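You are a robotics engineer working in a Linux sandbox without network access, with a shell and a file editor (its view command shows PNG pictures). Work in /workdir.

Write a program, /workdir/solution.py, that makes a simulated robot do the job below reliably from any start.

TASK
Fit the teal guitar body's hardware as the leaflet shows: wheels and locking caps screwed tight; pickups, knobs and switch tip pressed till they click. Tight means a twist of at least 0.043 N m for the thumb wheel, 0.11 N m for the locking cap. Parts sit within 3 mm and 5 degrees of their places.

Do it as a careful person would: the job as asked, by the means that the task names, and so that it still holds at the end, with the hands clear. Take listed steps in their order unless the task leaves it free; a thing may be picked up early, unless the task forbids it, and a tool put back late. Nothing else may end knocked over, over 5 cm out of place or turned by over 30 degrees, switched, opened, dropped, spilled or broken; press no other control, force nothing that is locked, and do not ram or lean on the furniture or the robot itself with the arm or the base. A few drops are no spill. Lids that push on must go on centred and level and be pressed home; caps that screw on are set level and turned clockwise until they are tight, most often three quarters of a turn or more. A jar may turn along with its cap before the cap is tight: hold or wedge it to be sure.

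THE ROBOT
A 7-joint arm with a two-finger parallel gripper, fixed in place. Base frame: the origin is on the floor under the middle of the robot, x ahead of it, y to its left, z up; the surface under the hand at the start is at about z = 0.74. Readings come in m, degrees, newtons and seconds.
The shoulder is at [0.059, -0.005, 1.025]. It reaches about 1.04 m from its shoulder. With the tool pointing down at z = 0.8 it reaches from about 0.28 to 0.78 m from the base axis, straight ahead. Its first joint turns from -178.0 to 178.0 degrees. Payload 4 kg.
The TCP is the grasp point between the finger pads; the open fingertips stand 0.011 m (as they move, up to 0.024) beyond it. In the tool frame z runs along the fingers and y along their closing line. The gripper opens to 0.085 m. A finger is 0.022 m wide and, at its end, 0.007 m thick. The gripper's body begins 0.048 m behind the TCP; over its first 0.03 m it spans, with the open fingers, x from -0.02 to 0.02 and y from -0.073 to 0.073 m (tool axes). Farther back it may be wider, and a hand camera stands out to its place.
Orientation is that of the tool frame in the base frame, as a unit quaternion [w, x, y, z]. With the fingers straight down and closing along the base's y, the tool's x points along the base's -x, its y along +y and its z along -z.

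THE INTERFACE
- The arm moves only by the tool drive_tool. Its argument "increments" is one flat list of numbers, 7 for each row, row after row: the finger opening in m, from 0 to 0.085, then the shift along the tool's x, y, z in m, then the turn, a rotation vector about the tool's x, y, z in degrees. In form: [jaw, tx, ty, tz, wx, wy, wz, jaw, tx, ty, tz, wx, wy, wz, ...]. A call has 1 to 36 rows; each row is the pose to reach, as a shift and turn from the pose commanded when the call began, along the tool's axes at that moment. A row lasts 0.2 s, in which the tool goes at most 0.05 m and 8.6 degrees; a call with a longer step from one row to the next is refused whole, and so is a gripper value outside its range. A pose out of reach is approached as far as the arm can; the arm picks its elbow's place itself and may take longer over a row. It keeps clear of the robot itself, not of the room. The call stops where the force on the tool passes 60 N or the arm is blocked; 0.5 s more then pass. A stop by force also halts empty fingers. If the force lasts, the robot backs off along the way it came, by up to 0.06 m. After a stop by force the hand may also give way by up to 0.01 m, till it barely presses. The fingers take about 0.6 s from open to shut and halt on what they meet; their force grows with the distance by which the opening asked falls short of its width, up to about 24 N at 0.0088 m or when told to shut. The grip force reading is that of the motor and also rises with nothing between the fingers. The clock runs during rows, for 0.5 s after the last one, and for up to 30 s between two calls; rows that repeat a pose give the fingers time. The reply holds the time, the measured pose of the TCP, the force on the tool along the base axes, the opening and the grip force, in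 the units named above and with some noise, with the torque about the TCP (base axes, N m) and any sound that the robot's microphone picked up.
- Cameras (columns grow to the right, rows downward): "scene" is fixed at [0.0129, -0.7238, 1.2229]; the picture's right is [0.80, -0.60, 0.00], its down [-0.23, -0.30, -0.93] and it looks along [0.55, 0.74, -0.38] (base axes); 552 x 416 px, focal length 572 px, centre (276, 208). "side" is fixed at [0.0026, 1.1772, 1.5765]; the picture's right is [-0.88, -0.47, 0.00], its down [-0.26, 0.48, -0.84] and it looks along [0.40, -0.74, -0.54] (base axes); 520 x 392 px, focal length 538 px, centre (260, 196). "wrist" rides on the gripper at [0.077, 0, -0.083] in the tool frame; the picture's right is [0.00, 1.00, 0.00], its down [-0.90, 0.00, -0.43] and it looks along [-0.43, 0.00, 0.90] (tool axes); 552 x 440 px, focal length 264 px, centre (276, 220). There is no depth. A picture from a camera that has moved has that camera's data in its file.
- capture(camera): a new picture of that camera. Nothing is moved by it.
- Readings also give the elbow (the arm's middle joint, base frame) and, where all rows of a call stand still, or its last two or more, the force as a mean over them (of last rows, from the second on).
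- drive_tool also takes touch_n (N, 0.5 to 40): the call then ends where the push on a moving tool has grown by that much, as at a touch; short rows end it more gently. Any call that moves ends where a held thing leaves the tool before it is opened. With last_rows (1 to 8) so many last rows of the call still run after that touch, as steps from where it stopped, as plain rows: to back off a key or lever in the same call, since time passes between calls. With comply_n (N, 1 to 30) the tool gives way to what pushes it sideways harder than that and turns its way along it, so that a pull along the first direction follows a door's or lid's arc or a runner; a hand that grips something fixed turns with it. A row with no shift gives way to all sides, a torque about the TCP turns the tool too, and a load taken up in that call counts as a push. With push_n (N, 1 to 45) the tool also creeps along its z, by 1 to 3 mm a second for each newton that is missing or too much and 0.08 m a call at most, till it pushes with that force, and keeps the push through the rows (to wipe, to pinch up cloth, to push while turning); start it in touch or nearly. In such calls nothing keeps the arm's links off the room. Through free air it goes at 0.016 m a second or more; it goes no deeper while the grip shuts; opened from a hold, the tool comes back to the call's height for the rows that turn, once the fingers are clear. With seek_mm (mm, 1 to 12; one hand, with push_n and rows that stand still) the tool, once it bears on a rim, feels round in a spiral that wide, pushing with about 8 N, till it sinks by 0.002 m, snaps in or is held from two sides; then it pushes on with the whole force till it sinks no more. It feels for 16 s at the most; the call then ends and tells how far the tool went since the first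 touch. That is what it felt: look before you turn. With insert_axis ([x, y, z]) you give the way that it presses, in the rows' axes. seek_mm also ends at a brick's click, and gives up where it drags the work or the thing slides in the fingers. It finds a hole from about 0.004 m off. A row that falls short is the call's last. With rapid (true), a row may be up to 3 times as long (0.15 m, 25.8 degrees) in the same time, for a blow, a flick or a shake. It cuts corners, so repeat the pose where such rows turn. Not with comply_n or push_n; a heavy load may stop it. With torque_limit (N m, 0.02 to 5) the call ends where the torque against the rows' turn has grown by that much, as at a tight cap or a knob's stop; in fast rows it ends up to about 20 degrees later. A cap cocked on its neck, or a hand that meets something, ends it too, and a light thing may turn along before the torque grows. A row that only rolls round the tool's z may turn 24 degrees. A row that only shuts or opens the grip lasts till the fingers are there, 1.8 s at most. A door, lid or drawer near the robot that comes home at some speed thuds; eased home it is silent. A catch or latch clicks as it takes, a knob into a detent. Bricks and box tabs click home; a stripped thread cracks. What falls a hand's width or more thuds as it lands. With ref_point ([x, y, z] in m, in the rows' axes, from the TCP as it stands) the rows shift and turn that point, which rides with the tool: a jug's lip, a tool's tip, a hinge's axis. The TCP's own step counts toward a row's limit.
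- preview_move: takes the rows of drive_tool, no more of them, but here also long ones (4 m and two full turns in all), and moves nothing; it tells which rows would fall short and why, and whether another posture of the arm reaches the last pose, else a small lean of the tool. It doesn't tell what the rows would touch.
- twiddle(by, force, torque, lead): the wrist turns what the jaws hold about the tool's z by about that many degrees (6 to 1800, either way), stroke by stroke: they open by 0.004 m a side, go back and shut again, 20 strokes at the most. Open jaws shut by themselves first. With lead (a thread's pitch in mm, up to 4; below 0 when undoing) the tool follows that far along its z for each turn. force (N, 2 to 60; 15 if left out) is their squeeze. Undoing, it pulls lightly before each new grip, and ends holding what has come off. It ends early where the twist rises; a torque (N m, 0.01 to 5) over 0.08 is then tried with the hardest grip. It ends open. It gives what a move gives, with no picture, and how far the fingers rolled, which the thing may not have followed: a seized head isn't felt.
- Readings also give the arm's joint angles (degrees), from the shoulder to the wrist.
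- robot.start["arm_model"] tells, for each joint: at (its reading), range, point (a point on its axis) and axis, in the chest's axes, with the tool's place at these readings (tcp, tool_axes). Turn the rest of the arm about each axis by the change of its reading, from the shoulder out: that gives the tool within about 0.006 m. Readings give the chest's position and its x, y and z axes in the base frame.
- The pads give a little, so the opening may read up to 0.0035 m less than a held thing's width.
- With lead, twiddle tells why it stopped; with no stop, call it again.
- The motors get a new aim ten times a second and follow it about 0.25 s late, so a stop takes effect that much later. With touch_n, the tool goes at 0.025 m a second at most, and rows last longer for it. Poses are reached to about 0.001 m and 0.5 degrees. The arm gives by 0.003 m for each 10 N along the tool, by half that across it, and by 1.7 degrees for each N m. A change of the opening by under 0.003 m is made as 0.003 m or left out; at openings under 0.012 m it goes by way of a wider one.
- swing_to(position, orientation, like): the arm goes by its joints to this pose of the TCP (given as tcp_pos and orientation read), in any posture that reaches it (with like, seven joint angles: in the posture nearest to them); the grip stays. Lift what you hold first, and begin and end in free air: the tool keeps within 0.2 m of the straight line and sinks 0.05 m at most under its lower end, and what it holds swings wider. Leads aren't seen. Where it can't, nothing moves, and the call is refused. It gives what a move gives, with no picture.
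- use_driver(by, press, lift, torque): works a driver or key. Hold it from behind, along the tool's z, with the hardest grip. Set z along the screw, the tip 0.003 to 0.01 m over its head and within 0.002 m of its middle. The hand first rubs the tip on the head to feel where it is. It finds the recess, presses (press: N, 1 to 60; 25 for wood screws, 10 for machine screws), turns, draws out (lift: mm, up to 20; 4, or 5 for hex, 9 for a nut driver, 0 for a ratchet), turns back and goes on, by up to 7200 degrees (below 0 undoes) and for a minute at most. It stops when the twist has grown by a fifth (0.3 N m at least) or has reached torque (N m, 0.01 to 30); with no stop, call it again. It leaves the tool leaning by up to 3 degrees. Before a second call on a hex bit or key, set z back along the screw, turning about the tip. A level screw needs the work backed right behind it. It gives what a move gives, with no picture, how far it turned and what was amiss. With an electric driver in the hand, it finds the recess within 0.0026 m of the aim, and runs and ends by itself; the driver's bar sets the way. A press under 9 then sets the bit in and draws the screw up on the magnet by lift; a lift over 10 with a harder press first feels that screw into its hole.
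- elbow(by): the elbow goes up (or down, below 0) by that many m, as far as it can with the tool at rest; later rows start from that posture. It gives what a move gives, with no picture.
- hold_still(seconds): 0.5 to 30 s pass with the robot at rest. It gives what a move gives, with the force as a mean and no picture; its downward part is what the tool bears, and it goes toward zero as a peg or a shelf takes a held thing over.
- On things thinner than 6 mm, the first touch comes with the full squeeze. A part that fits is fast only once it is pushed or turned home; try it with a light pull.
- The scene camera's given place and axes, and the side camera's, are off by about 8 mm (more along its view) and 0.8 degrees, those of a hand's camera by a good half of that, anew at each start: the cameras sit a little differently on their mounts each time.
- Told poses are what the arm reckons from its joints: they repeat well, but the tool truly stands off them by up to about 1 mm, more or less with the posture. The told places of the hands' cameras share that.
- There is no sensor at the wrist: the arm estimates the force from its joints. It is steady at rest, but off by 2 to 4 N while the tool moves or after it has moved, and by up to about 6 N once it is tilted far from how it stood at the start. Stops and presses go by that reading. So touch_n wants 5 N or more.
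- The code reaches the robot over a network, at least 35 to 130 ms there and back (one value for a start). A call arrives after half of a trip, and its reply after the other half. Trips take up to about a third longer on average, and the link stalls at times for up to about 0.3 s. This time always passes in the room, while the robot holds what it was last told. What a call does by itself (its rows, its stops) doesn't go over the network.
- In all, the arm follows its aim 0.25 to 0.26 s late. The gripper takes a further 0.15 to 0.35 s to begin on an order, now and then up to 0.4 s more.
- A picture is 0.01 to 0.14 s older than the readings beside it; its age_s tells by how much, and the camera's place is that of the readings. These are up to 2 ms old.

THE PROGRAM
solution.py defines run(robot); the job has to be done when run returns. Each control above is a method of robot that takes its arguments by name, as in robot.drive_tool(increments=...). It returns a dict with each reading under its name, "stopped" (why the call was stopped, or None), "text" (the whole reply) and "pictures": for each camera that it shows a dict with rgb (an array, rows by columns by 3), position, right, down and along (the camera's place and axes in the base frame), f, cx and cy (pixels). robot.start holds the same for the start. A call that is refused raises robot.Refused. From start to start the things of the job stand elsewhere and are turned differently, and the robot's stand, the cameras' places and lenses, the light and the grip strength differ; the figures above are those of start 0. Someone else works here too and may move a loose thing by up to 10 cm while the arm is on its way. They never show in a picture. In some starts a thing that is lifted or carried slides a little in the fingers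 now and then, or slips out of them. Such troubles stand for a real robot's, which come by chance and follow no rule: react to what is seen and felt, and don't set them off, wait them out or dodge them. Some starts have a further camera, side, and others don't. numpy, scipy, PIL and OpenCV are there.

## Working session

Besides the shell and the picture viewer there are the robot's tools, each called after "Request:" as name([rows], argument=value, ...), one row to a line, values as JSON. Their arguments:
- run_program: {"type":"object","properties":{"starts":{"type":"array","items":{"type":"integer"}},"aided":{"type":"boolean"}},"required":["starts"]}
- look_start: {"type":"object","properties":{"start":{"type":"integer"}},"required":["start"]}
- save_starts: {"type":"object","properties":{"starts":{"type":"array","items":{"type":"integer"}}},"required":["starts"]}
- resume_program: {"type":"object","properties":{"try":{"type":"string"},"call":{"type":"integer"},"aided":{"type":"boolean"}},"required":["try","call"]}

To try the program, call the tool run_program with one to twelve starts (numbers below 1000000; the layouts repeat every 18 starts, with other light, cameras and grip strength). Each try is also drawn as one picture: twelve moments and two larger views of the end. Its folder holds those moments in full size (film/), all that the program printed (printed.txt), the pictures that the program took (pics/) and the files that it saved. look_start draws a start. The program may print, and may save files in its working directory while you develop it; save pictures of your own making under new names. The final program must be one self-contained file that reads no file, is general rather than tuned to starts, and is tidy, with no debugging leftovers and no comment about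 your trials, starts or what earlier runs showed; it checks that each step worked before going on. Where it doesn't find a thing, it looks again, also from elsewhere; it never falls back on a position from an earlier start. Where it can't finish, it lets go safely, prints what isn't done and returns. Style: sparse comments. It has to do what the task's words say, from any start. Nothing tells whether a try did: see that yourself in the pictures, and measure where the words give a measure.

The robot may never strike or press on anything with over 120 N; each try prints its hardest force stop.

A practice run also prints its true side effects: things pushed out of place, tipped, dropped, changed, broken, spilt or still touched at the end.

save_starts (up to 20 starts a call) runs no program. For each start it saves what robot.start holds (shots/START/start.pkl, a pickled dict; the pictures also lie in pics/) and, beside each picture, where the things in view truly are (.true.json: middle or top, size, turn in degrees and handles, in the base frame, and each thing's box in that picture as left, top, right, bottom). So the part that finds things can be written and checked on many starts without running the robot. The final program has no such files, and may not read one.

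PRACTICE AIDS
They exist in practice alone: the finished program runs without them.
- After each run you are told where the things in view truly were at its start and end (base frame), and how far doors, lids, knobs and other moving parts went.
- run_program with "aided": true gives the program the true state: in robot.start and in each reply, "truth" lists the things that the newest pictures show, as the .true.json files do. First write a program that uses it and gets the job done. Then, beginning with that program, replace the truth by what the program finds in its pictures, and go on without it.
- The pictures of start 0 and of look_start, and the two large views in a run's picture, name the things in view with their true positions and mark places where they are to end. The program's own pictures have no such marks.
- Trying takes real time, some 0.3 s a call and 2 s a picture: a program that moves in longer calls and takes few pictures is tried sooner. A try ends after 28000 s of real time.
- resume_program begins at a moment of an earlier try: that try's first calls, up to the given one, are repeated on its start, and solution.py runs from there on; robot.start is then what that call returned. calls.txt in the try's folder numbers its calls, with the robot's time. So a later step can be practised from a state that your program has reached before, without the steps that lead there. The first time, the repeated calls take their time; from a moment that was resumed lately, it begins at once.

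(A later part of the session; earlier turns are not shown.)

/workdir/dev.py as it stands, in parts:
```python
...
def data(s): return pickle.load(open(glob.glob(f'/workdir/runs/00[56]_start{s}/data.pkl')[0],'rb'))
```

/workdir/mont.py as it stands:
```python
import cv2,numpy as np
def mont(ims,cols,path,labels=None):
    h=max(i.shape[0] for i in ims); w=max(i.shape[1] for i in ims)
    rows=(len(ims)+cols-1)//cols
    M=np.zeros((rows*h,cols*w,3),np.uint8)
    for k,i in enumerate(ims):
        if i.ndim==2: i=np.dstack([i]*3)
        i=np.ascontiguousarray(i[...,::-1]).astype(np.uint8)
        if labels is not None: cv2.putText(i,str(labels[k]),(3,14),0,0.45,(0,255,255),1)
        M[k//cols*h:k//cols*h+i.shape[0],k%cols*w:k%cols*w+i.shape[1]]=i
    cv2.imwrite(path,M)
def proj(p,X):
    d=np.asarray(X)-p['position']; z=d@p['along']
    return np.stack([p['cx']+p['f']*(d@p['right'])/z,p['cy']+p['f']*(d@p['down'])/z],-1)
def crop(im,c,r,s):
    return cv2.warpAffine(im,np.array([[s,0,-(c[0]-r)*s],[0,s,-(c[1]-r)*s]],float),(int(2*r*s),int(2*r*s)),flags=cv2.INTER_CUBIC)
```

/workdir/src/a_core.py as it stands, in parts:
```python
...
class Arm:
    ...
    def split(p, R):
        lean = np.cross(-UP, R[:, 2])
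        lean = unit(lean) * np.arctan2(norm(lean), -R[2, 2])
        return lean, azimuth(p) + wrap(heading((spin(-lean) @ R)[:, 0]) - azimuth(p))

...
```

Request:
run_program(starts=[11], aided=true)

```text
start 11: the program ran to its end; ended at 301 s after 76 calls; force stops 0; side effects: none; picture: runs/007_start11/film.png
truly, at the start (base frame, m): guitar body middle [0.516, -0.009, 0.773], turned -85.0 degrees; saddle bridge middle [0.413, 0.29, 0.755], turned -94.0 degrees; stop tailpiece middle [0.423, -0.291, 0.755], turned -90.0 degrees; thumb wheel middle [0.694, 0.247, 0.744], turned -104.0 degrees; locking cap middle [0.533, -0.365, 0.756], turned -90.0 degrees; thumb wheel middle [0.517, 0.265, 0.753], turned 124.0 degrees; locking cap middle [0.568, -0.359, 0.756], turned 77.0 degrees; guitar pickup middle [0.378, -0.436, 0.755], turned 50.0 degrees; guitar pickup middle [0.593, 0.451, 0.755], turned 170.0 degrees; volume knob middle [0.694, -0.327, 0.747], turned -2.0 degrees; volume knob middle [0.635, -0.38, 0.753], turned 54.0 degrees; tone knob middle [0.375, 0.395, 0.747], turned 0.0 degrees; tone knob middle [0.461, 0.406, 0.747], turned 27.0 degrees; switch tip middle [0.483, -0.365, 0.757], turned -90.0 degrees; beige hardware board middle [0.493, 0.295, 0.744], turned -90.0 degrees
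truly, at the end (base frame, m): guitar body middle [0.51, -0.011, 0.773], turned -84.0 degrees; saddle bridge middle [0.413, 0.29, 0.755], turned -94.0 degrees; stop tailpiece middle [0.423, -0.291, 0.755], turned -90.0 degrees; thumb wheel middle [0.544, 0.043, 0.788], turned -117.0 degrees; locking cap middle [0.533, -0.365, 0.756], turned -90.0 degrees; thumb wheel middle [0.47, 0.035, 0.788], turned 91.0 degrees; locking cap middle [0.568, -0.359, 0.756], turned 77.0 degrees; guitar pickup middle [0.378, -0.436, 0.755], turned 50.0 degrees; guitar pickup middle [0.593, 0.451, 0.755], turned 170.0 degrees; volume knob middle [0.694, -0.327, 0.747], turned -2.0 degrees; volume knob middle [0.635, -0.38, 0.753], turned 54.0 degrees; tone knob middle [0.375, 0.395, 0.747], turned 0.0 degrees; tone knob middle [0.461, 0.406, 0.747], turned 27.0 degrees; switch tip middle [0.483, -0.365, 0.757], turned -90.0 degrees; beige hardware board middle [0.493, 0.295, 0.744], turned -90.0 degrees; guitar leaflet middle [0.831, -0.024, 0.873], turned -89.0 degrees
```

```bash
cd /workdir; cat runs/007_start11/log.txt; cat > showp.py <<'E'
import sys,glob,pickle
from mont import *
fs=sorted(glob.glob(sys.argv[1]+'/p[0-9]*.pkl'))
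if len(sys.argv)>2: fs=fs[int(sys.argv[2]):int(sys.argv[3])]
ims=[]
for f in fs:
    p=list(pickle.load(open(f,'rb'))['pictures'].values())[0]['rgb']
    ims.append(cv2.resize((255*(p[130:360,140:412]/255)**.7).astype(np.uint8),None,fx=1.1,fy=1.1,interpolation=cv2.INTER_CUBIC))
mont(ims,6,'v/a.png',[f.split('/')[-1][:-4] for f in fs])
E
python3 showp.py runs/007_start11
```

```text
0.9700488997555012 [-0.00573379 -0.00059508  0.00219112 -0.00810913 -0.00352723 -0.0048003 ] [ 0.51750011 -0.00734308  0.78158095]
centre 45.9 [-0.2  0.2 -0.6] -69 [-1.3, 0.8, 0.8] 0.15 0.0209 16.6 ['mean force: [-1.26, 0.82, 0.87]']
grip 53.9 [-0.4  0.5 -0.5] 21 [0.4, 1.4, 1.0] -0.03 0.0201 44.5 ['mean force: [0.43, 1.41, 1.05]']
lift 54.9 [-0.6 -0.2 50.3] 21 [0.4, 1.9, 2.0] 0.1 0.0201 44.6 []
local 0.95 [ 0.49  0.06 -0.06]
above 62.3 [ 0.9 -0.1 24.1] 0 [-0.6, -0.5, 0.8] 0.09 0.0201 44.8 []
touch 63.8 [ 0.2  0.  19.8] 0 [-1.4, 0.0, 1.9] 0.18 0.0201 45.1 ["stopped in row 4: the force on the tool changed by as much as was asked; the commanded pose now lies on the row's line, as far along as the tool got"]
seek 81.9 [-4.2 -0.1  4.5] 0 [0.5, 0.9, 9.7] 0.21 0.0201 44.8 ['mean force: [-0.62, 1.34, 8.96]', 'the tool went since the first touch: [-0.0039, -0.0005, -0.0007]']
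twiddle 130.1 [-4.2  0.   2.8] 180 [-0.1, 1.3, 1.0] 0.08 0.0312 0.0 ['mean force: [-0.12, 1.34, 0.99]', 'fingers rolled: 720.0', 'strokes: 5']
twiddle 168.8 [-4.   0.   2.5] -112 [0.2, 2.0, 2.2] 0.17 0.0308 0.0 ['mean force: [0.28, 1.96, 2.16]', 'fingers rolled: 342.0', 'strokes: 4', 'stopped: the twist at the wrist rose to the torque asked for']
centre 177.1 [-0.3  0.  -0.1] -60 [0.7, 1.7, 2.9] 0.05 0.0209 16.9 ['mean force: [0.95, 1.82, 2.96]']
grip 185.2 [ 0.1  0.3 -0.2] 30 [-0.2, 0.9, 2.4] -0.1 0.0201 44.9 ['mean force: [-0.24, 0.9, 2.4]']
lift 186.2 [-0.7 -0.3 49.5] 30 [-0.3, 2.0, 1.1] 0.15 0.0201 45.3 []
local 1.0 [-3.24 -0.89  0.26]
above 191.7 [ 0.1  1.3 23.7] 0 [0.0, -0.4, 0.5] 0.12 0.0201 44.3 []
touch 194.6 [0.6 0.5 4.8] 0 [0.2, -1.9, 2.2] -0.02 0.0201 44.7 ["stopped in row 11: the force on the tool changed by as much as was asked; the commanded pose now lies on the row's line, as far along as the tool got"]
seek 211.9 [-3.4 -1.6  4.2] 0 [3.8, -4.3, 6.8] 0.11 0.0201 45.0 ['mean force: [0.25, -0.52, 8.78]', 'the tool went since the first touch: [-0.0038, -0.0021, -0.0006]']
twiddle 261.1 [-3.2 -1.4  2.8] -180 [-0.9, -0.2, 2.3] 0.03 0.0312 0.0 ['mean force: [-0.99, -0.2, 2.29]', 'fingers rolled: 720.0', 'strokes: 5']
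twiddle 299.7 [-3.7 -1.1  1.9] -119 [-1.0, 0.2, 1.9] 0.07 0.0308 0.0 ['mean force: [-0.95, 0.14, 1.94]', 'fingers rolled: 327.0', 'strokes: 4', 'stopped: the twist at the wrist rose to the torque asked for']
```

View /workdir/v/a.png

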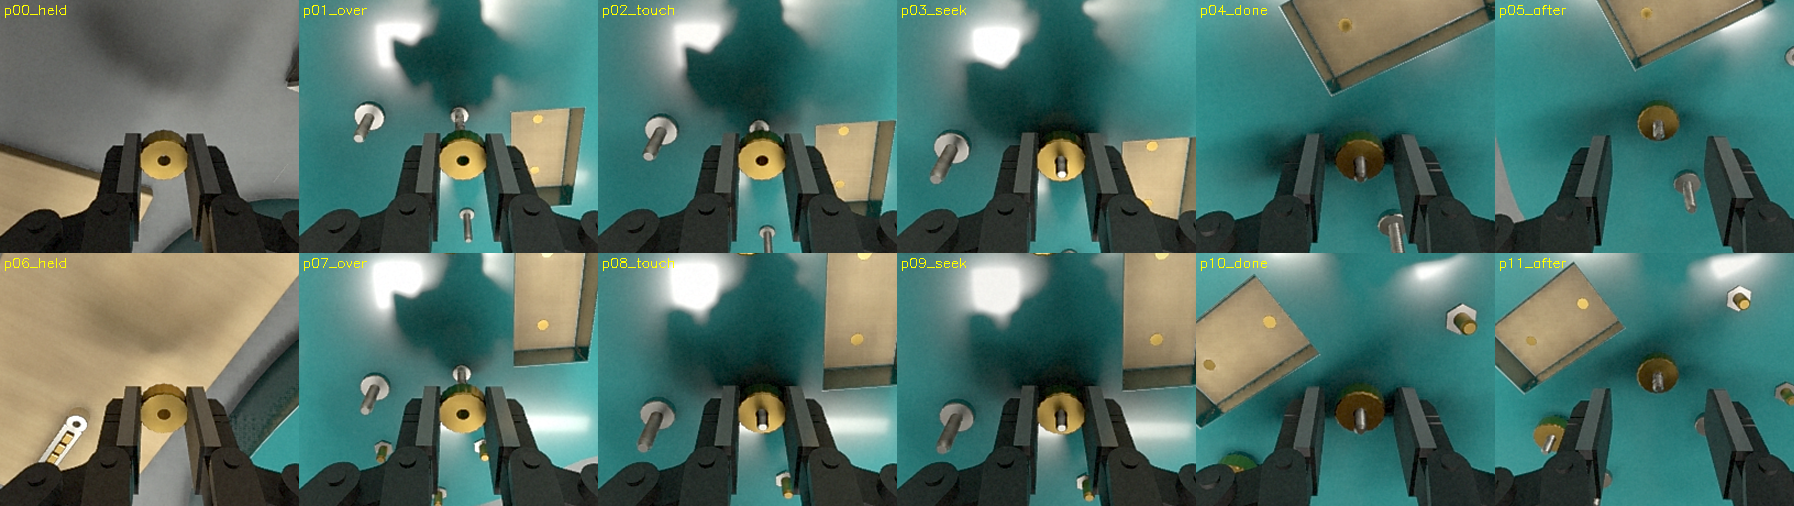

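```bash
cd /workdir && ls && cat src/a_core.py
```

```text
ba.py
build.py
dev.py
fk.py
geo1.py
geo2.pkl
geo2.py
geo3.py
geo4.py
geo5.py
lib0.py
mont.py
outline.npy
pics
runs
shots
showp.py
solution.py
src
start0
t1.py
t_collect.py
t_mech.py
tab.py
v
"""Fits the guitar's hardware in the leaflet's order, seeing with the wrist camera.

Lengths are in metres unless they are multiplied by MM; angles are in degrees.
"""
import cv2
import numpy as np
from numpy.linalg import norm
from scipy import ndimage
from scipy.interpolate import CubicSpline
from scipy.spatial.transform import Rotation

MM = 0.001
UP = np.array([0.0, 0.0, 1.0])
TABLE = 0.74
CRUISE = 0.87
SHOULDER = np.array([0.06, 0.0, 1.025])
UPPER_ARM, FOREARM, HAND = 0.4208, 0.3143, 0.3095
CAMERA = np.array([0.077, 0.0, -0.083])


class Trouble(Exception):
    """A step did not work."""


# ---------------------------------------------------------------- geometry

def unit(v):
    return v / np.maximum(norm(v, axis=-1, keepdims=True), 1e-12)


def turn(axis, angle):
    return Rotation.from_rotvec(np.asarray(axis, float) * np.radians(angle)).as_matrix()


def spin(vector):
    return cv2.Rodrigues(np.asarray(vector, float))[0]


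def rotvec(R):
    return Rotation.from_matrix(R).as_rotvec()


def angle_between(a, b):
    return float(np.degrees(np.arccos(np.clip(unit(a) @ unit(b), -1, 1))))


def wrap(angle, period=360):
    return (angle + period / 2) % period - period / 2


def heading(v):
    return float(np.degrees(np.arctan2(v[1], v[0])))


def bearing(angle):
    return np.array([np.cos(np.radians(angle)), np.sin(np.radians(angle)), 0.0])


def azimuth(p):
    return heading(np.asarray(p)[:2] - SHOULDER[:2])


def tool_axes(yaw, tilt=0.0):
    """Fingers down with the camera towards yaw; a tilt swings the fingers that way."""
    return turn(UP, yaw) @ turn([0, -1, 0], tilt) @ np.diag([1.0, -1.0, -1.0])


def tip_length(jaw):
    """How far the fingertips stand beyond the TCP at an opening."""
    return float(np.interp(jaw, [0, 0.012, 0.025, 0.04, 0.06, 0.085],
                           [0.024, 0.0243, 0.0239, 0.0222, 0.0186, 0.011]))


def posture(p, R):
    """Joint angles for a pose with the elbow up, or None if it is out of easy reach."""
    wrist = p - HAND * R[:, 2] - SHOULDER
    d = norm(wrist)
    if not 0.29 < d < 0.722 or wrist[0] < 0.1:
        return None
    j1 = heading(wrist)
    j4 = np.degrees(np.arccos((d * d - UPPER_ARM ** 2 - FOREARM ** 2) / (2 * UPPER_ARM * FOREARM)))
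    j2 = angle_between(wrist, UP) - np.degrees(np.arcsin(FOREARM * np.sin(np.radians(j4)) / d))
    M = (turn(UP, j1) @ turn([0, 1, 0], j2 + j4)).T @ R @ np.diag([-1.0, -1.0, 1.0])
    j6 = np.degrees(np.arccos(np.clip(M[2, 2], -1, 1)))
    j5, j7 = -heading(M[:2, 2]), -heading([-M[2, 0], M[2, 1]])
    if not 14 < j6 < 112 or abs(j5) > 125 or abs(j7) > 150:
        return None
    return [j1, j2, 0.0, j4, j5, j6, j7]


# ---------------------------------------------------------------- the arm

class Arm:
    """Moves the tool to poses in the base frame and keeps the last readings."""

    def __init__(self, robot):
        self.robot = robot
        self.jaw = 0.085
        self.read(robot.start)

    def read(self, reply, aim=None):
        self.reply = reply
        w, x, y, z = reply["orientation"]
        self.p = np.array(reply["tcp_pos"], float)
        self.R = Rotation.from_quat([x, y, z, w]).as_matrix()
        self.width = reply["grip_width"]
        self.force = np.array(reply["wrist_force"], float)
        self.stopped = reply["stopped"]
        # Rows count from the commanded pose, which the readings only scatter around.
        if aim is None or self.stopped or norm(aim[0] - self.p) > 2.5 * MM:
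            self.aim_p, self.aim_R = self.p, self.R
        else:
            self.aim_p = aim[0] + 0.2 * (self.p - aim[0])
            self.aim_R = aim[1] @ spin(0.2 * rotvec(aim[1].T @ self.R))
        return reply

    def row(self, p, R, jaw):
        shift = self.aim_R.T @ (p - self.aim_p)
        return [float(v) for v in (jaw, *shift, *np.degrees(rotvec(self.aim_R.T @ R)))]

    def drive(self, poses, **options):
        for k in range(0, len(poses), 36):
            rows = [v for p, R in poses[k:k + 36] for v in self.row(p, R, self.jaw)]
            reply = self.robot.drive_tool(increments=rows, **options)
            self.read(reply, None if "push_n" in options else poses[k:k + 36][-1])
            if self.stopped:
                break
        return self.reply

    def path(self, goals, step=0.04, swing=8.0):
        poses, p0, R0 = [], self.aim_p, self.aim_R
        for p, R in goals:
            p = np.asarray(p, float)
            n = max(norm(p - p0) / step, np.degrees(norm(rotvec(R0.T @ R))) / swing, 1)
            poses += between(p0, R0, p, R, int(np.ceil(n)))
            p0, R0 = p, R
        return poses

    def move(self, p=None, R=None, jaw=None, step=0.04, **options):
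        if jaw is not None:
            self.jaw = float(np.clip(jaw, 0, 0.085))
        goal = (self.aim_p if p is None else p, self.aim_R if R is None else R)
        return self.drive(self.path([goal], step), **options)

    def grip(self, jaw):
        self.jaw = float(np.clip(jaw, 0, 0.085))
        return self.drive([(self.aim_p, self.aim_R)] * 3)

    def swing(self, p, R):
        x, y, z, w = Rotation.from_matrix(R).as_quat().tolist()
        self.read(self.robot.swing_to(position=[float(v) for v in p], orientation=[w, x, y, z],
                                      like=[float(v) for v in posture(p, R)]))

    def picture(self):
        return self.robot.capture(camera="wrist")["pictures"]["wrist"]


def between(p0, R0, p1, R1, n):
    """Poses from one to another; the turn about the vertical keeps the camera off the robot's side."""
    def split(p, R):
        lean = np.cross(-UP, R[:, 2])
        lean = unit(lean) * np.arctan2(norm(lean), -R[2, 2])
        return lean, azimuth(p) + wrap(heading((spin(-lean) @ R)[:, 0]) - azimuth(p))

    (lean0, yaw0), (lean1, yaw1) = split(p0, R0), split(p1, R1)
    if abs(wrap(yaw1 - yaw0)) < 30:
        yaw1 = yaw0 + wrap(yaw1 - yaw0)
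    n = max(n, int(np.ceil((abs(yaw1 - yaw0) + np.degrees(norm(lean1 - lean0))) / 8.3)))
    return [(p0 + t * (p1 - p0), spin(lean0 + t * (lean1 - lean0)) @ tool_axes(yaw0 + t * (yaw1 - yaw0)))
            for t in np.arange(1, n + 1) / n]


def camera_pose(eye, yaw, tilt):
    R = tool_axes(yaw, tilt)
    return np.asarray(eye, float) - R @ CAMERA, R
```

```bash
cd /workdir && cat src/b_body.py && cat t_mech.py && cat dev.py build.py showp.py mont.py
```

```text
# ---------------------------------------------------------------- pictures

class View:
    """A wrist picture with the camera's pose, corrected for how the camera sits on its mount."""

    def __init__(self, picture, mount):
        self.image = picture["rgb"].astype(np.float32)
        axes = np.array([picture["right"], picture["down"], picture["along"]], float).T
        self.told = np.array(picture["position"], float), Rotation.from_matrix(axes).as_matrix()
        self.f = picture["f"]
        self.centre = np.array([picture["cx"], picture["cy"]]) - 0.5
        self.remount(mount)
        self.responses = {}

    def remount(self, mount):
        self.eye = self.told[0] + self.told[1] @ mount[:3]
        self.axes = self.told[1] @ spin(mount[3:])

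    def project(self, X):
        d = (X - self.eye) @ self.axes
        return self.centre + self.f * d[..., :2] / np.maximum(d[..., 2:], 1e-3)

    def sample(self, q, image=None):
        image = self.image if image is None else image
        flat = q.reshape(-1, 2).astype(np.float32)
        grid = np.pad(flat, ((0, -len(flat) % 256), (0, 0))).reshape(-1, 256, 2)
        out = cv2.remap(image, grid, None, cv2.INTER_LINEAR, borderMode=cv2.BORDER_REPLICATE)
        return out.reshape(-1, *image.shape[2:])[:len(flat)].reshape(q.shape[:-1] + image.shape[2:])

    def clear(self, q):
        """Which image points lie in the picture and off the open fingers."""
        u, v = np.abs(q[..., 0] - self.centre[0]), q[..., 1]
        limit = np.where(u < 68, 375, 250 + np.maximum(u - 135, 0) * 0.6)
        return (u < self.centre[0] - 4) & (v > 4) & (v < limit)

    def normals(self, P, T):
        """Image points and image normals of edge points with tangents T."""
        q = self.project(P)
        t = unit(self.project(P + 1e-4 * T) - q)
        return q, np.stack([t[..., 1], -t[..., 0]], -1)

    def edges(self, q, n, reach, contrast):
        """The offset along n, and the strength, of the best edge near each image point."""
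        s = np.arange(-reach - 1.5, reach + 1.51, 0.5)
        line = q[:, None] + n[:, None] * s[:, None]
        side = np.stack([-n[:, 1], n[:, 0]], -1)[:, None]
        profile = sum(self.sample(line + k * side) for k in (-1, 0, 1)) / 3
        g, s = contrast(profile[:, 2:] - profile[:, :-2]), s[1:-1]
        peak = np.zeros(g.shape, bool)
        peak[:, 2:-2] = (g[:, 2:-2] >= g[:, 1:-3]) & (g[:, 2:-2] >= g[:, 3:-1])
        worth = np.sqrt(np.maximum(g, 0)) * peak * np.exp(-0.5 * (s / reach) ** 2)
        k, i = np.clip(worth.argmax(1), 2, len(s) - 3), np.arange(len(q))
        w = np.maximum(g[i[:, None], k[:, None] + np.arange(-2, 3)] - 0.5 * g[i, k, None], 0)
        return s[k] + 0.5 * (w @ np.arange(-2, 3)) / (w.sum(1) + 1e-9), g[i, k] * (worth.max(1) > 0)


def tealness(rgb):
    return (rgb[..., 1] + rgb[..., 2]) / 2 - rgb[..., 0]


def solve(residuals, prior, stiffness, rounds=4, tolerance=0.6):
    """Robust Gauss-Newton; each parameter is also drawn towards its prior with a stiffness."""
    x = np.zeros(len(prior))
    r0 = residuals(x)
    J = np.stack([(residuals(h) - r0) / 1e-5 for h in 1e-5 * np.eye(len(x))], 1)
    for _ in range(rounds):
        w = 1 / (1 + ((r0 + J @ x) / tolerance) ** 2)
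        H = (J.T * w) @ J + np.diag(stiffness ** 2)
        x = np.linalg.solve(H, stiffness ** 2 * prior - (J.T * w) @ r0)
    return x, r0 + J @ x


# The table is mapped from above on this grid.
CELL = 1.5 * MM
GRID_X, GRID_Y = np.arange(0.15, 1.05, CELL), np.arange(-0.8, 0.8, CELL)
GRID = np.stack(np.meshgrid(GRID_X, GRID_Y, indexing="ij"), -1)


def to_cells(P):
    return (np.asarray(P)[..., :2] - (GRID_X[0], GRID_Y[0])) / CELL


def fill(canvas, outline, value):
    corners = np.round(to_cells(outline)[:, ::-1] * 16).astype(np.int32)
    return cv2.fillPoly(canvas, [corners], float(value), shift=4)


def from_above(view, z):
    """The picture laid on a level plane, and where that is valid."""
    q = view.project(np.dstack([GRID, np.full(GRID.shape[:2], z)]))
    return view.sample(q), view.clear(q)


# ---------------------------------------------------------------- the guitar body

# Body frame: on its top at the middle of the rear pickup's cavity, x towards the neck.
OUTLINE = MM * np.array([
    (201.9, 34.2), (205.2, 52.2), (208.0, 67.0), (207.5, 79.0), (203.3, 96.7), (195.1, 107.8),
    (177.4, 117.9), (141.5, 125.5), (114.6, 121.6), (102.7, 118.4), (78.7, 111.4), (48.6, 101.9),
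    (27.2, 104.7), (6.2, 114.1), (-11.8, 122.4), (-35.9, 133.7), (-77.7, 150.2), (-98.1, 151.9),
    (-109.3, 150.6), (-141.8, 141.7), (-156.3, 132.7), (-165.0, 125.8), (-176.4, 111.2),
    (-185.1, 96.4), (-191.2, 81.3), (-201.6, 42.9), (-203.2, 10.0), (-203.3, -2.0),
    (-200.6, -37.9), (-198.1, -55.8), (-191.0, -79.6), (-181.0, -103.4), (-169.9, -121.4),
    (-161.7, -129.6), (-155.7, -133.7), (-147.0, -139.3), (-132.0, -146.0), (-117.2, -151.0),
    (-93.4, -155.6), (-75.6, -155.3), (-45.7, -148.1), (-27.8, -141.3), (-6.6, -129.1),
    (26.4, -107.9), (41.4, -104.5), (50.5, -104.7), (62.6, -105.4), (86.7, -110.6),
    (113.6, -119.2), (143.4, -119.0), (164.5, -113.2), (175.3, -104.2), (177.0, -101.3),
    (176.5, -92.0), (169.9, -83.7), (155.0, -72.0), (146.7, -60.2), (144.2, -50.8),
    (146.6, -44.9), (155.3, -39.5), (173.5, -37.1), (182.5, -37.8)])
BODY_HEIGHT = 42 * MM
SWITCH = (154, 84)


def rectangle(x, y, length, width):
    return MM * np.array([(x + a * length / 2, y + b * width / 2)
                          for a, b in ((1, -1), (1, 1), (-1, 1), (-1, -1))])


CAVITIES = [rectangle(0, 0, 39.6, 71.5), rectangle(92, 0, 39.6, 71.5)]
NECK_POCKET = rectangle(160, 0, 60.6, 56.3)


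def lifted(P, z=0.0):
    return np.column_stack([P, np.full(len(P), z)])


def body_edges():
    """Points where the teal top ends, their outward normals, and which are on the outline."""
    s = np.r_[0, np.cumsum(norm(np.diff(OUTLINE, axis=0), axis=1))]
    curve, s = CubicSpline(s, OUTLINE), np.arange(0.004, s[-1], 0.006)
    P, N = [lifted(curve(s))], [lifted(unit(curve(s, 1))[:, ::-1] * (1, -1))]
    for corners, sides in ((CAVITIES[0], range(4)), (CAVITIES[1], range(4)), (NECK_POCKET, (1, 2, 3))):
        for k in sides:
            a, b = corners[k - 4], corners[k - 3]
            P.append(lifted(a + np.linspace(0.1, 0.9, 12)[:, None] * (b - a)))
            N.append(lifted(np.tile(unit(b - a)[::-1] * (-1, 1), (12, 1))))
    ring = np.array([bearing(a) for a in range(0, 360, 15)])
    P.append(MM * (17.3 * ring + (*SWITCH, 1)))
    N.append(-ring)
    P = np.vstack(P)
    return P, np.vstack(N), np.arange(len(P)) < len(s)


class Body:
    POINTS, NORMALS, OUTER = body_edges()

    def __init__(self, p, R):
        self.p, self.R = p, R

    def at(self, x, y, z=0.0):
        return self.p + self.R @ (MM * np.array([x, y, z], float))

    def world(self, P):
        return lifted(P) @ self.R.T + self.p

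    def sightings(self, view, reach, hidden):
        P, N = self.POINTS @ self.R.T + self.p, self.NORMALS @ self.R.T
        q, n = view.normals(P, np.cross(UP, N))
        n *= np.sign(((view.project(P + MM * N) - q) * n).sum(1))[:, None]
        use = view.clear(q) & ~hidden(view, P) & (norm(P - view.eye, axis=1) < 0.45)
        use &= ~self.OUTER | (((view.eye - P) * N).sum(1) < 0)
        if not use.any():
            return self.POINTS[use], q[use], n[use]
        offset, strength = view.edges(q[use], n[use], reach, lambda d: -tealness(d))
        found = strength > 7
        return self.POINTS[use][found], (q[use] + n[use] * offset[:, None])[found], n[use][found]

    def fit(self, views, reaches, mount=None, hidden=lambda view, P: np.zeros(len(P), bool)):
        """Refines the body's pose, and the camera's mount if given; returns the share of good edges."""
        share = 0.0
        for reach in reaches:
            seen = [self.sightings(view, reach, hidden) for view in views]
            if sum(len(s[0]) for s in seen) < 30:
                return 0.0

            def residuals(x):
                R, out = spin(x[3] * UP) @ self.R, []
                for view, (P, e, n) in zip(views, seen):
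                    if mount is not None:
                        view.remount(mount + x[4:])
                    out.append(((view.project(P @ R.T + self.p + x[:3]) - e) * n).sum(1))
                return np.concatenate(out)

            prior = np.array([0, 0, TABLE + BODY_HEIGHT - self.p[2], 0])
            stiffness = np.array([10, 10, 300 if reach < 5 else 10000, 1.0])
            if mount is not None:
                prior, stiffness = np.r_[prior, -mount], np.r_[stiffness, [300] * 3, [200] * 3]
            x, r = solve(residuals, prior, stiffness, 8, max(0.4, reach / 4))
            self.p, self.R = self.p + x[:3], spin(x[3] * UP) @ self.R
            if mount is not None:
                mount += x[4:]
                for view in views:
                    view.remount(mount)
            share = float(np.mean(np.abs(r) < 1))
        return share


def find_body(views):
    """The body's rough pose from the teal patch that it makes on the table."""
    votes = np.zeros(GRID.shape[:2], np.float32)
    count = np.full(GRID.shape[:2], 1e-3, np.float32)
    for view in views:
        rgb, valid = from_above(view, TABLE + BODY_HEIGHT)
        votes += valid & (tealness(rgb) > 0.3 * rgb[..., 1] + 5)
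        count += valid
    teal = cv2.morphologyEx((votes / count > 0.55).astype(np.uint8), cv2.MORPH_OPEN, np.ones((7, 7)))
    labels, found = ndimage.label(teal)
    if not found:
        return None
    teal = ndimage.binary_fill_holes(labels == 1 + np.bincount(labels.ravel())[1:].argmax())
    moments = cv2.moments(OUTLINE.astype(np.float32))
    middle = np.array([moments["m10"], moments["m01"], 0]) / moments["m00"]
    centre = np.r_[GRID[teal].mean(0), TABLE + BODY_HEIGHT]

    def overlap(body):
        shape = fill(np.zeros(teal.shape, np.uint8), body.world(OUTLINE), 1) > 0
        return (shape & teal).sum() / (shape | teal).sum()

    best = max((Body(centre - turn(UP, a) @ middle, turn(UP, a)) for a in range(0, 360, 2)), key=overlap)
    return best if overlap(best) > 0.7 else None
import pickle
LOG=open('log.txt','w')
def log(*a): print(*a,file=LOG,flush=True)
class M:
    def __init__(s,robot):
        s.robot=robot; s.arm=arm=Arm(robot); s.T=robot.start['truth']; s.n=0
        b=s.th('guitar body')[0]; c=np.array(b['centre']); s.mount=np.zeros(6)
        arm.swing(np.array([0.42,np.clip(arm.p[1],-.25,.25),1.06]),tool_axes(azimuth(arm.p)))
        vs=[]
        for yaw,tilt,z in ((-115,0,.96),(-40,0,.96),(40,0,.96),(115,0,.96),(90,30,.90),(-90,30,.90),(0,0,.86)):
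            arm.move(np.array([c[0]-.02,c[1],z]),tool_axes(yaw+azimuth(c),tilt)); arm.move(); vs.append(View(arm.picture(),s.mount))
        R=turn(UP,b['yaw']); s.body=Body(c-R@(MM*np.array([2.4,-1.8,-9])),R); log(s.body.fit(vs,(12,8,5,3,2,2),s.mount),s.mount,s.body.p)
    def th(s,n): return [t for t in s.T if t['name']==n]
    def rep(s,n,ref=None):
        a=s.arm; d=a.reply; ref=s.ref if ref is None else ref
        extra=[l for l in d['text'].split('\n') if l.split(':')[0] not in ('time','tcp_pos','orientation','wrist_force','moment','grip_width','grip_force','joint angles','elbow','chest position','chest axes',"joints allow a turn about the tool's z of")]
        log(n,d['time'],((a.p-ref)*1e3).round(1),round(heading(a.R[:,0])),d['wrist_force'],d['moment'][2],d['grip_width'],d['grip_force'],extra)
    def pic(s,name,cam='wrist'):
        d=s.robot.capture(camera=cam); d['pose']=(s.arm.p,s.arm.R); d['mount']=s.mount; pickle.dump(d,open(f'p{s.n:02d}_{name}.pkl','wb')); s.n+=1
        return View(d['pictures'][cam],s.mount) if cam=='wrist' else None
    def over(s,p,R,jaw=None):
        a=s.arm; a.move([a.aim_p[0],a.aim_p[1],max(CRUISE,a.aim_p[2])]); a.move([p[0],p[1],max(CRUISE,p[2])],R,jaw); a.move(p)
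    def pick(s,t,w,yaw,low,double=True,jaw=0.0):
        a=s.arm; c=np.array(t['centre']); z=t['foot_top_z'][0]+low+tip_length(w); p=np.array([c[0],c[1],z]); s.ref=p
        if double:
            s.over(p+UP*.03,tool_axes(yaw+90 if yaw<azimuth(p) else yaw-90),w+.012); a.move(p,step=.01); a.grip(w-.002); s.rep('centre'); a.grip(w+.012); a.move(p+UP*.02); a.move(R=tool_axes(yaw))
        else: s.over(p+UP*.03,tool_axes(yaw),w+.012)
        a.move(p,step=.01); a.grip(jaw); s.rep('grip'); s.off=a.p-np.array([c[0],c[1],t['foot_top_z'][0]]); s.offR=a.R; a.move(p+UP*.05); s.rep('lift'); s.pic('held')
    def aim(s,uv,h,yaw):
        a=s.arm; t=s.body.at(*uv); R=tool_axes(yaw)
        s.over(t+UP*(h+s.off[2]+.012),R); a.move(); v=s.pic('over'); b=Body(s.body.p.copy(),s.body.R.copy()); f=b.fit([v],(4,2,2)); log('local',round(f,2),((b.at(*uv)-t)*1e3).round(2))
        s.ref=b.at(*uv)+UP*s.off[2]; return s.ref,R
def run(robot):
    m=M(robot); a=m.arm
    for t,uv,err in zip(m.th('thumb wheel'),((-48,37),(-48,-37)),(0,.0015)):
        m.pick(t,.020,azimuth(t['centre']),.0012)
        p,R=m.aim(uv,.021,0); p=p+[0,err,0]
        a.move(p+UP*.024); m.rep('above')
        a.move(p+UP*.001,step=.002,touch_n=5); m.rep('touch'); m.pic('touch')
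        a.drive([(a.aim_p,a.aim_R)]*3,push_n=8,seek_mm=4); m.rep('seek'); m.pic('seek')
        for k in range(4):
            a.read(robot.twiddle(by=720,force=15,torque=0.06,lead=0.7)); m.rep('twiddle')
            if 'twist' in a.reply['text'] and 'rose' in a.reply['text']: break
        m.pic('done'); a.move(a.p+UP*.03,jaw=.04); m.pic('after')
import pickle,glob,time,sys
from mont import mont,crop
exec('\n\n'.join(open(f).read() for f in sorted(glob.glob('/workdir/src/*.py'))))
def data(s): return pickle.load(open(glob.glob(f'/workdir/runs/00[56]_start{s}/data.pkl')[0],'rb'))
import sys
open('solution.py','w').write('\n\n'.join(open(f).read() for f in sys.argv[1:]))
import sys,glob,pickle
from mont import *
fs=sorted(glob.glob(sys.argv[1]+'/p[0-9]*.pkl'))
if len(sys.argv)>2: fs=fs[int(sys.argv[2]):int(sys.argv[3])]
ims=[]
for f in fs:
    p=list(pickle.load(open(f,'rb'))['pictures'].values())[0]['rgb']
    ims.append(cv2.resize((255*(p[130:360,140:412]/255)**.7).astype(np.uint8),None,fx=1.1,fy=1.1,interpolation=cv2.INTER_CUBIC))
mont(ims,6,'v/a.png',[f.split('/')[-1][:-4] for f in fs])
import cv2,numpy as np
def mont(ims,cols,path,labels=None):
    h=max(i.shape[0] for i in ims); w=max(i.shape[1] for i in ims)
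    rows=(len(ims)+cols-1)//cols
    M=np.zeros((rows*h,cols*w,3),np.uint8)
    for k,i in enumerate(ims):
        if i.ndim==2: i=np.dstack([i]*3)
        i=np.ascontiguousarray(i[...,::-1]).astype(np.uint8)
        if labels is not None: cv2.putText(i,str(labels[k]),(3,14),0,0.45,(0,255,255),1)
        M[k//cols*h:k//cols*h+i.shape[0],k%cols*w:k%cols*w+i.shape[1]]=i
    cv2.imwrite(path,M)
def proj(p,X):
    d=np.asarray(X)-p['position']; z=d@p['along']
    return np.stack([p['cx']+p['f']*(d@p['right'])/z,p['cy']+p['f']*(d@p['down'])/z],-1)
def crop(im,c,r,s):
    return cv2.warpAffine(im,np.array([[s,0,-(c[0]-r)*s],[0,s,-(c[1]-r)*s]],float),(int(2*r*s),int(2*r*s)),flags=cv2.INTER_CUBIC)
```

View /workdir/start0/pics/000_scene.png

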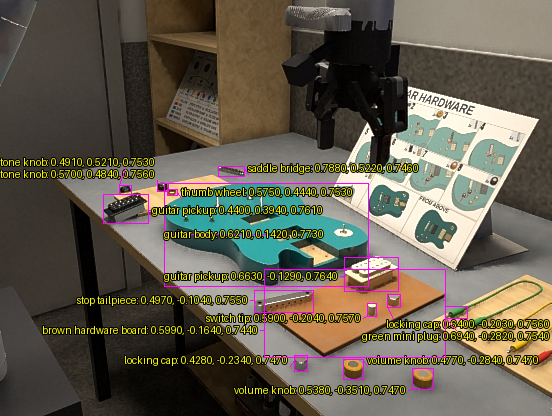

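```bash
cd /workdir && cat tab.py t_collect.py; python3 -c "
from dev import *
d=data(11)
print(d.keys())
for t in d['truth']: print(t)
"; ls runs runs/007_start11 shots/11
```

```text
import json,pickle,numpy as np
from scipy.spatial.transform import Rotation as R
rows={}
for s in range(18):
    T={}
    for c in ['scene','wrist','side']:
        try: j=json.load(open(f'shots/{s}/pics/000_{c}.true.json'))
        except: continue
        for t in j['things']:
            T[(t['name'],tuple(t['centre']))]=t
    for (n,c),t in T.items(): rows.setdefault(n,[]).append((s,t))
    d=pickle.load(open(f'shots/{s}/start.pkl','rb'))
    q=d['orientation'];Rm=R.from_quat([*q[1:],q[0]]).as_matrix();p=d['pictures']['wrist']
    print(s,d['tcp_pos'],d['arm_model']['point'][1],d['chest position'],np.round(Rm.T@(p['position']-d['tcp_pos']),3),np.round(Rm.T@p['along'],3),p['f'],p['rgb'].shape)
for n,r in rows.items():
    if n in('green mini plug',) or 'plug' in n: continue
    print(n,r[0][1]['size'])
    print('; '.join(f"{s}:{t['centre'][0]:.2f},{t['centre'][1]:.2f},{t['centre'][2]:.3f} y{t['yaw']:.0f}"+(f" T{t['tilt']}" if t['tilt'] else '') for s,t in r))
import pickle
def run(robot):
    arm=Arm(robot); pics=[]; T={}
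    def note(d):
        for t in d.get('truth',[]): T[(t['name'],tuple(t['centre']))]=t
    note(robot.start)
    poses=[]
    for r,tilt,azs in ((0.38,10,(-55,-33,-11,11,33,55)),(0.62,22,(55,33,11,-11,-33,-55))):
        for az in azs: poses.append(camera_pose(SHOULDER+bearing(az)*r+UP*0.085,az,tilt))
    arm.swing(np.array([0.42,np.clip(arm.p[1],-.25,.25),1.06]),tool_axes(azimuth(arm.p)))
    for p,R in poses:
        arm.move(p,R)
        d=robot.capture(camera='wrist'); note(d); pics.append(d['pictures']['wrist'])
    b=[t for t in T.values() if t['name']=='guitar body'][0]; c=np.array(b['centre']); cal=[]
    for yaw,tilt,z in ((-115,0,.96),(-40,0,.96),(40,0,.96),(115,0,.96),(90,30,.90),(-90,30,.90),(0,0,.86)):
        R=tool_axes(yaw+azimuth(c),tilt); p=np.array([c[0]-.02,c[1],z])
        arm.move(p,R)
        d=robot.capture(camera='wrist'); note(d); cal.append(d['pictures']['wrist'])
    pickle.dump(dict(survey=pics,cal=cal,truth=list(T.values()),start=robot.start['pictures']),open('data.pkl','wb'))
dict_keys(['survey', 'cal', 'truth', 'start'])
{'name': 'guitar body', 'centre': [0.516, -0.009, 0.773], 'size': [0.412, 0.308, 0.066], 'yaw': -85.0, 'tilt': 0, 'foot_top_z': [0.74, 0.806]}
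{'name': 'saddle bridge', 'centre': [0.413, 0.29, 0.755], 'size': [0.014, 0.088, 0.013], 'yaw': -94.0, 'tilt': 0, 'foot_top_z': [0.749, 0.762]}
{'name': 'stop tailpiece', 'centre': [0.423, -0.291, 0.755], 'size': [0.018, 0.1, 0.012], 'yaw': -90.0, 'tilt': 0, 'foot_top_z': [0.749, 0.761]}
{'name': 'thumb wheel', 'centre': [0.694, 0.247, 0.744], 'size': [0.02, 0.021, 0.008], 'yaw': -104.0, 'tilt': 0, 'foot_top_z': [0.74, 0.748]}
{'name': 'locking cap', 'centre': [0.533, -0.365, 0.756], 'size': [0.018, 0.018, 0.014], 'yaw': -90.0, 'tilt': 0, 'foot_top_z': [0.749, 0.763]}
{'name': 'thumb wheel', 'centre': [0.517, 0.265, 0.753], 'size': [0.02, 0.021, 0.008], 'yaw': 124.0, 'tilt': 0, 'foot_top_z': [0.749, 0.757]}
{'name': 'locking cap', 'centre': [0.568, -0.359, 0.756], 'size': [0.018, 0.018, 0.014], 'yaw': 77.0, 'tilt': 0, 'foot_top_z': [0.749, 0.763]}
{'name': 'guitar pickup', 'centre': [0.378, -0.436, 0.755], 'size': [0.044, 0.088, 0.031], 'yaw': 50.0, 'tilt': 0, 'foot_top_z': [0.74, 0.771]}
{'name': 'guitar pickup', 'centre': [0.593, 0.451, 0.755], 'size': [0.044, 0.088, 0.031], 'yaw': 170.0, 'tilt': 0, 'foot_top_z': [0.74, 0.771]}
{'name': 'volume knob', 'centre': [0.694, -0.327, 0.747], 'size': [0.025, 0.025, 0.014], 'yaw': -2.0, 'tilt': 0, 'foot_top_z': [0.74, 0.754]}
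{'name': 'volume knob', 'centre': [0.635, -0.38, 0.753], 'size': [0.025, 0.025, 0.014], 'yaw': 54.0, 'tilt': 33, 'foot_top_z': [0.737, 0.768]}
{'name': 'tone knob', 'centre': [0.375, 0.395, 0.747], 'size': [0.025, 0.025, 0.014], 'yaw': 0.0, 'tilt': 0, 'foot_top_z': [0.74, 0.754]}
{'name': 'tone knob', 'centre': [0.461, 0.406, 0.747], 'size': [0.025, 0.025, 0.014], 'yaw': 27.0, 'tilt': 0, 'foot_top_z': [0.74, 0.754]}
{'name': 'switch tip', 'centre': [0.483, -0.365, 0.757], 'size': [0.012, 0.012, 0.017], 'yaw': -90.0, 'tilt': 0, 'foot_top_z': [0.749, 0.766]}
{'name': 'beige hardware board', 'centre': [0.493, 0.295, 0.744], 'size': [0.14, 0.27, 0.009], 'yaw': -90.0, 'tilt': 0, 'foot_top_z': [0.74, 0.749]}
{'name': 'brown hardware board', 'centre': [0.493, -0.325, 0.744], 'size': [0.14, 0.27, 0.009], 'yaw': -90.0, 'tilt': 0, 'foot_top_z': [0.74, 0.749]}
{'name': 'guitar leaflet', 'centre': [0.831, -0.024, 0.873], 'size': [0.42, 0.193, 0.265], 'yaw': -89.0, 'tilt': 0, 'foot_top_z': [0.74, 1.005]}
{'name': 'green mini plug', 'centre': [0.594, -0.432, 0.754], 'size': [0.01, 0.01, 0.05], 'yaw': -90.0, 'tilt': 90, 'foot_top_z': [0.749, 0.759]}
{'name': 'green mini plug', 'centre': [0.594, -0.468, 0.754], 'size': [0.01, 0.01, 0.05], 'yaw': -90.0, 'tilt': 90, 'foot_top_z': [0.749, 0.759]}
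runs:
002_start5
003_start5
004_start5
005_start0
005_start1
005_start2
005_start3
005_start4
005_start5
006_start10
006_start11
006_start12
006_start13
006_start14
006_start15
006_start16
006_start17
006_start6
006_start7
006_start8
006_start9
007_start11

runs/007_start11:
calls.txt
film
film.png
log.txt
p00_held.pkl
p01_over.pkl
p02_touch.pkl
p03_seek.pkl
p04_done.pkl
p05_after.pkl
p06_held.pkl
p07_over.pkl
p08_touch.pkl
p09_seek.pkl
p10_done.pkl
p11_after.pkl
pics
printed.txt
solution.py

shots/11:
cal.pkl
pics
start.pkl
```

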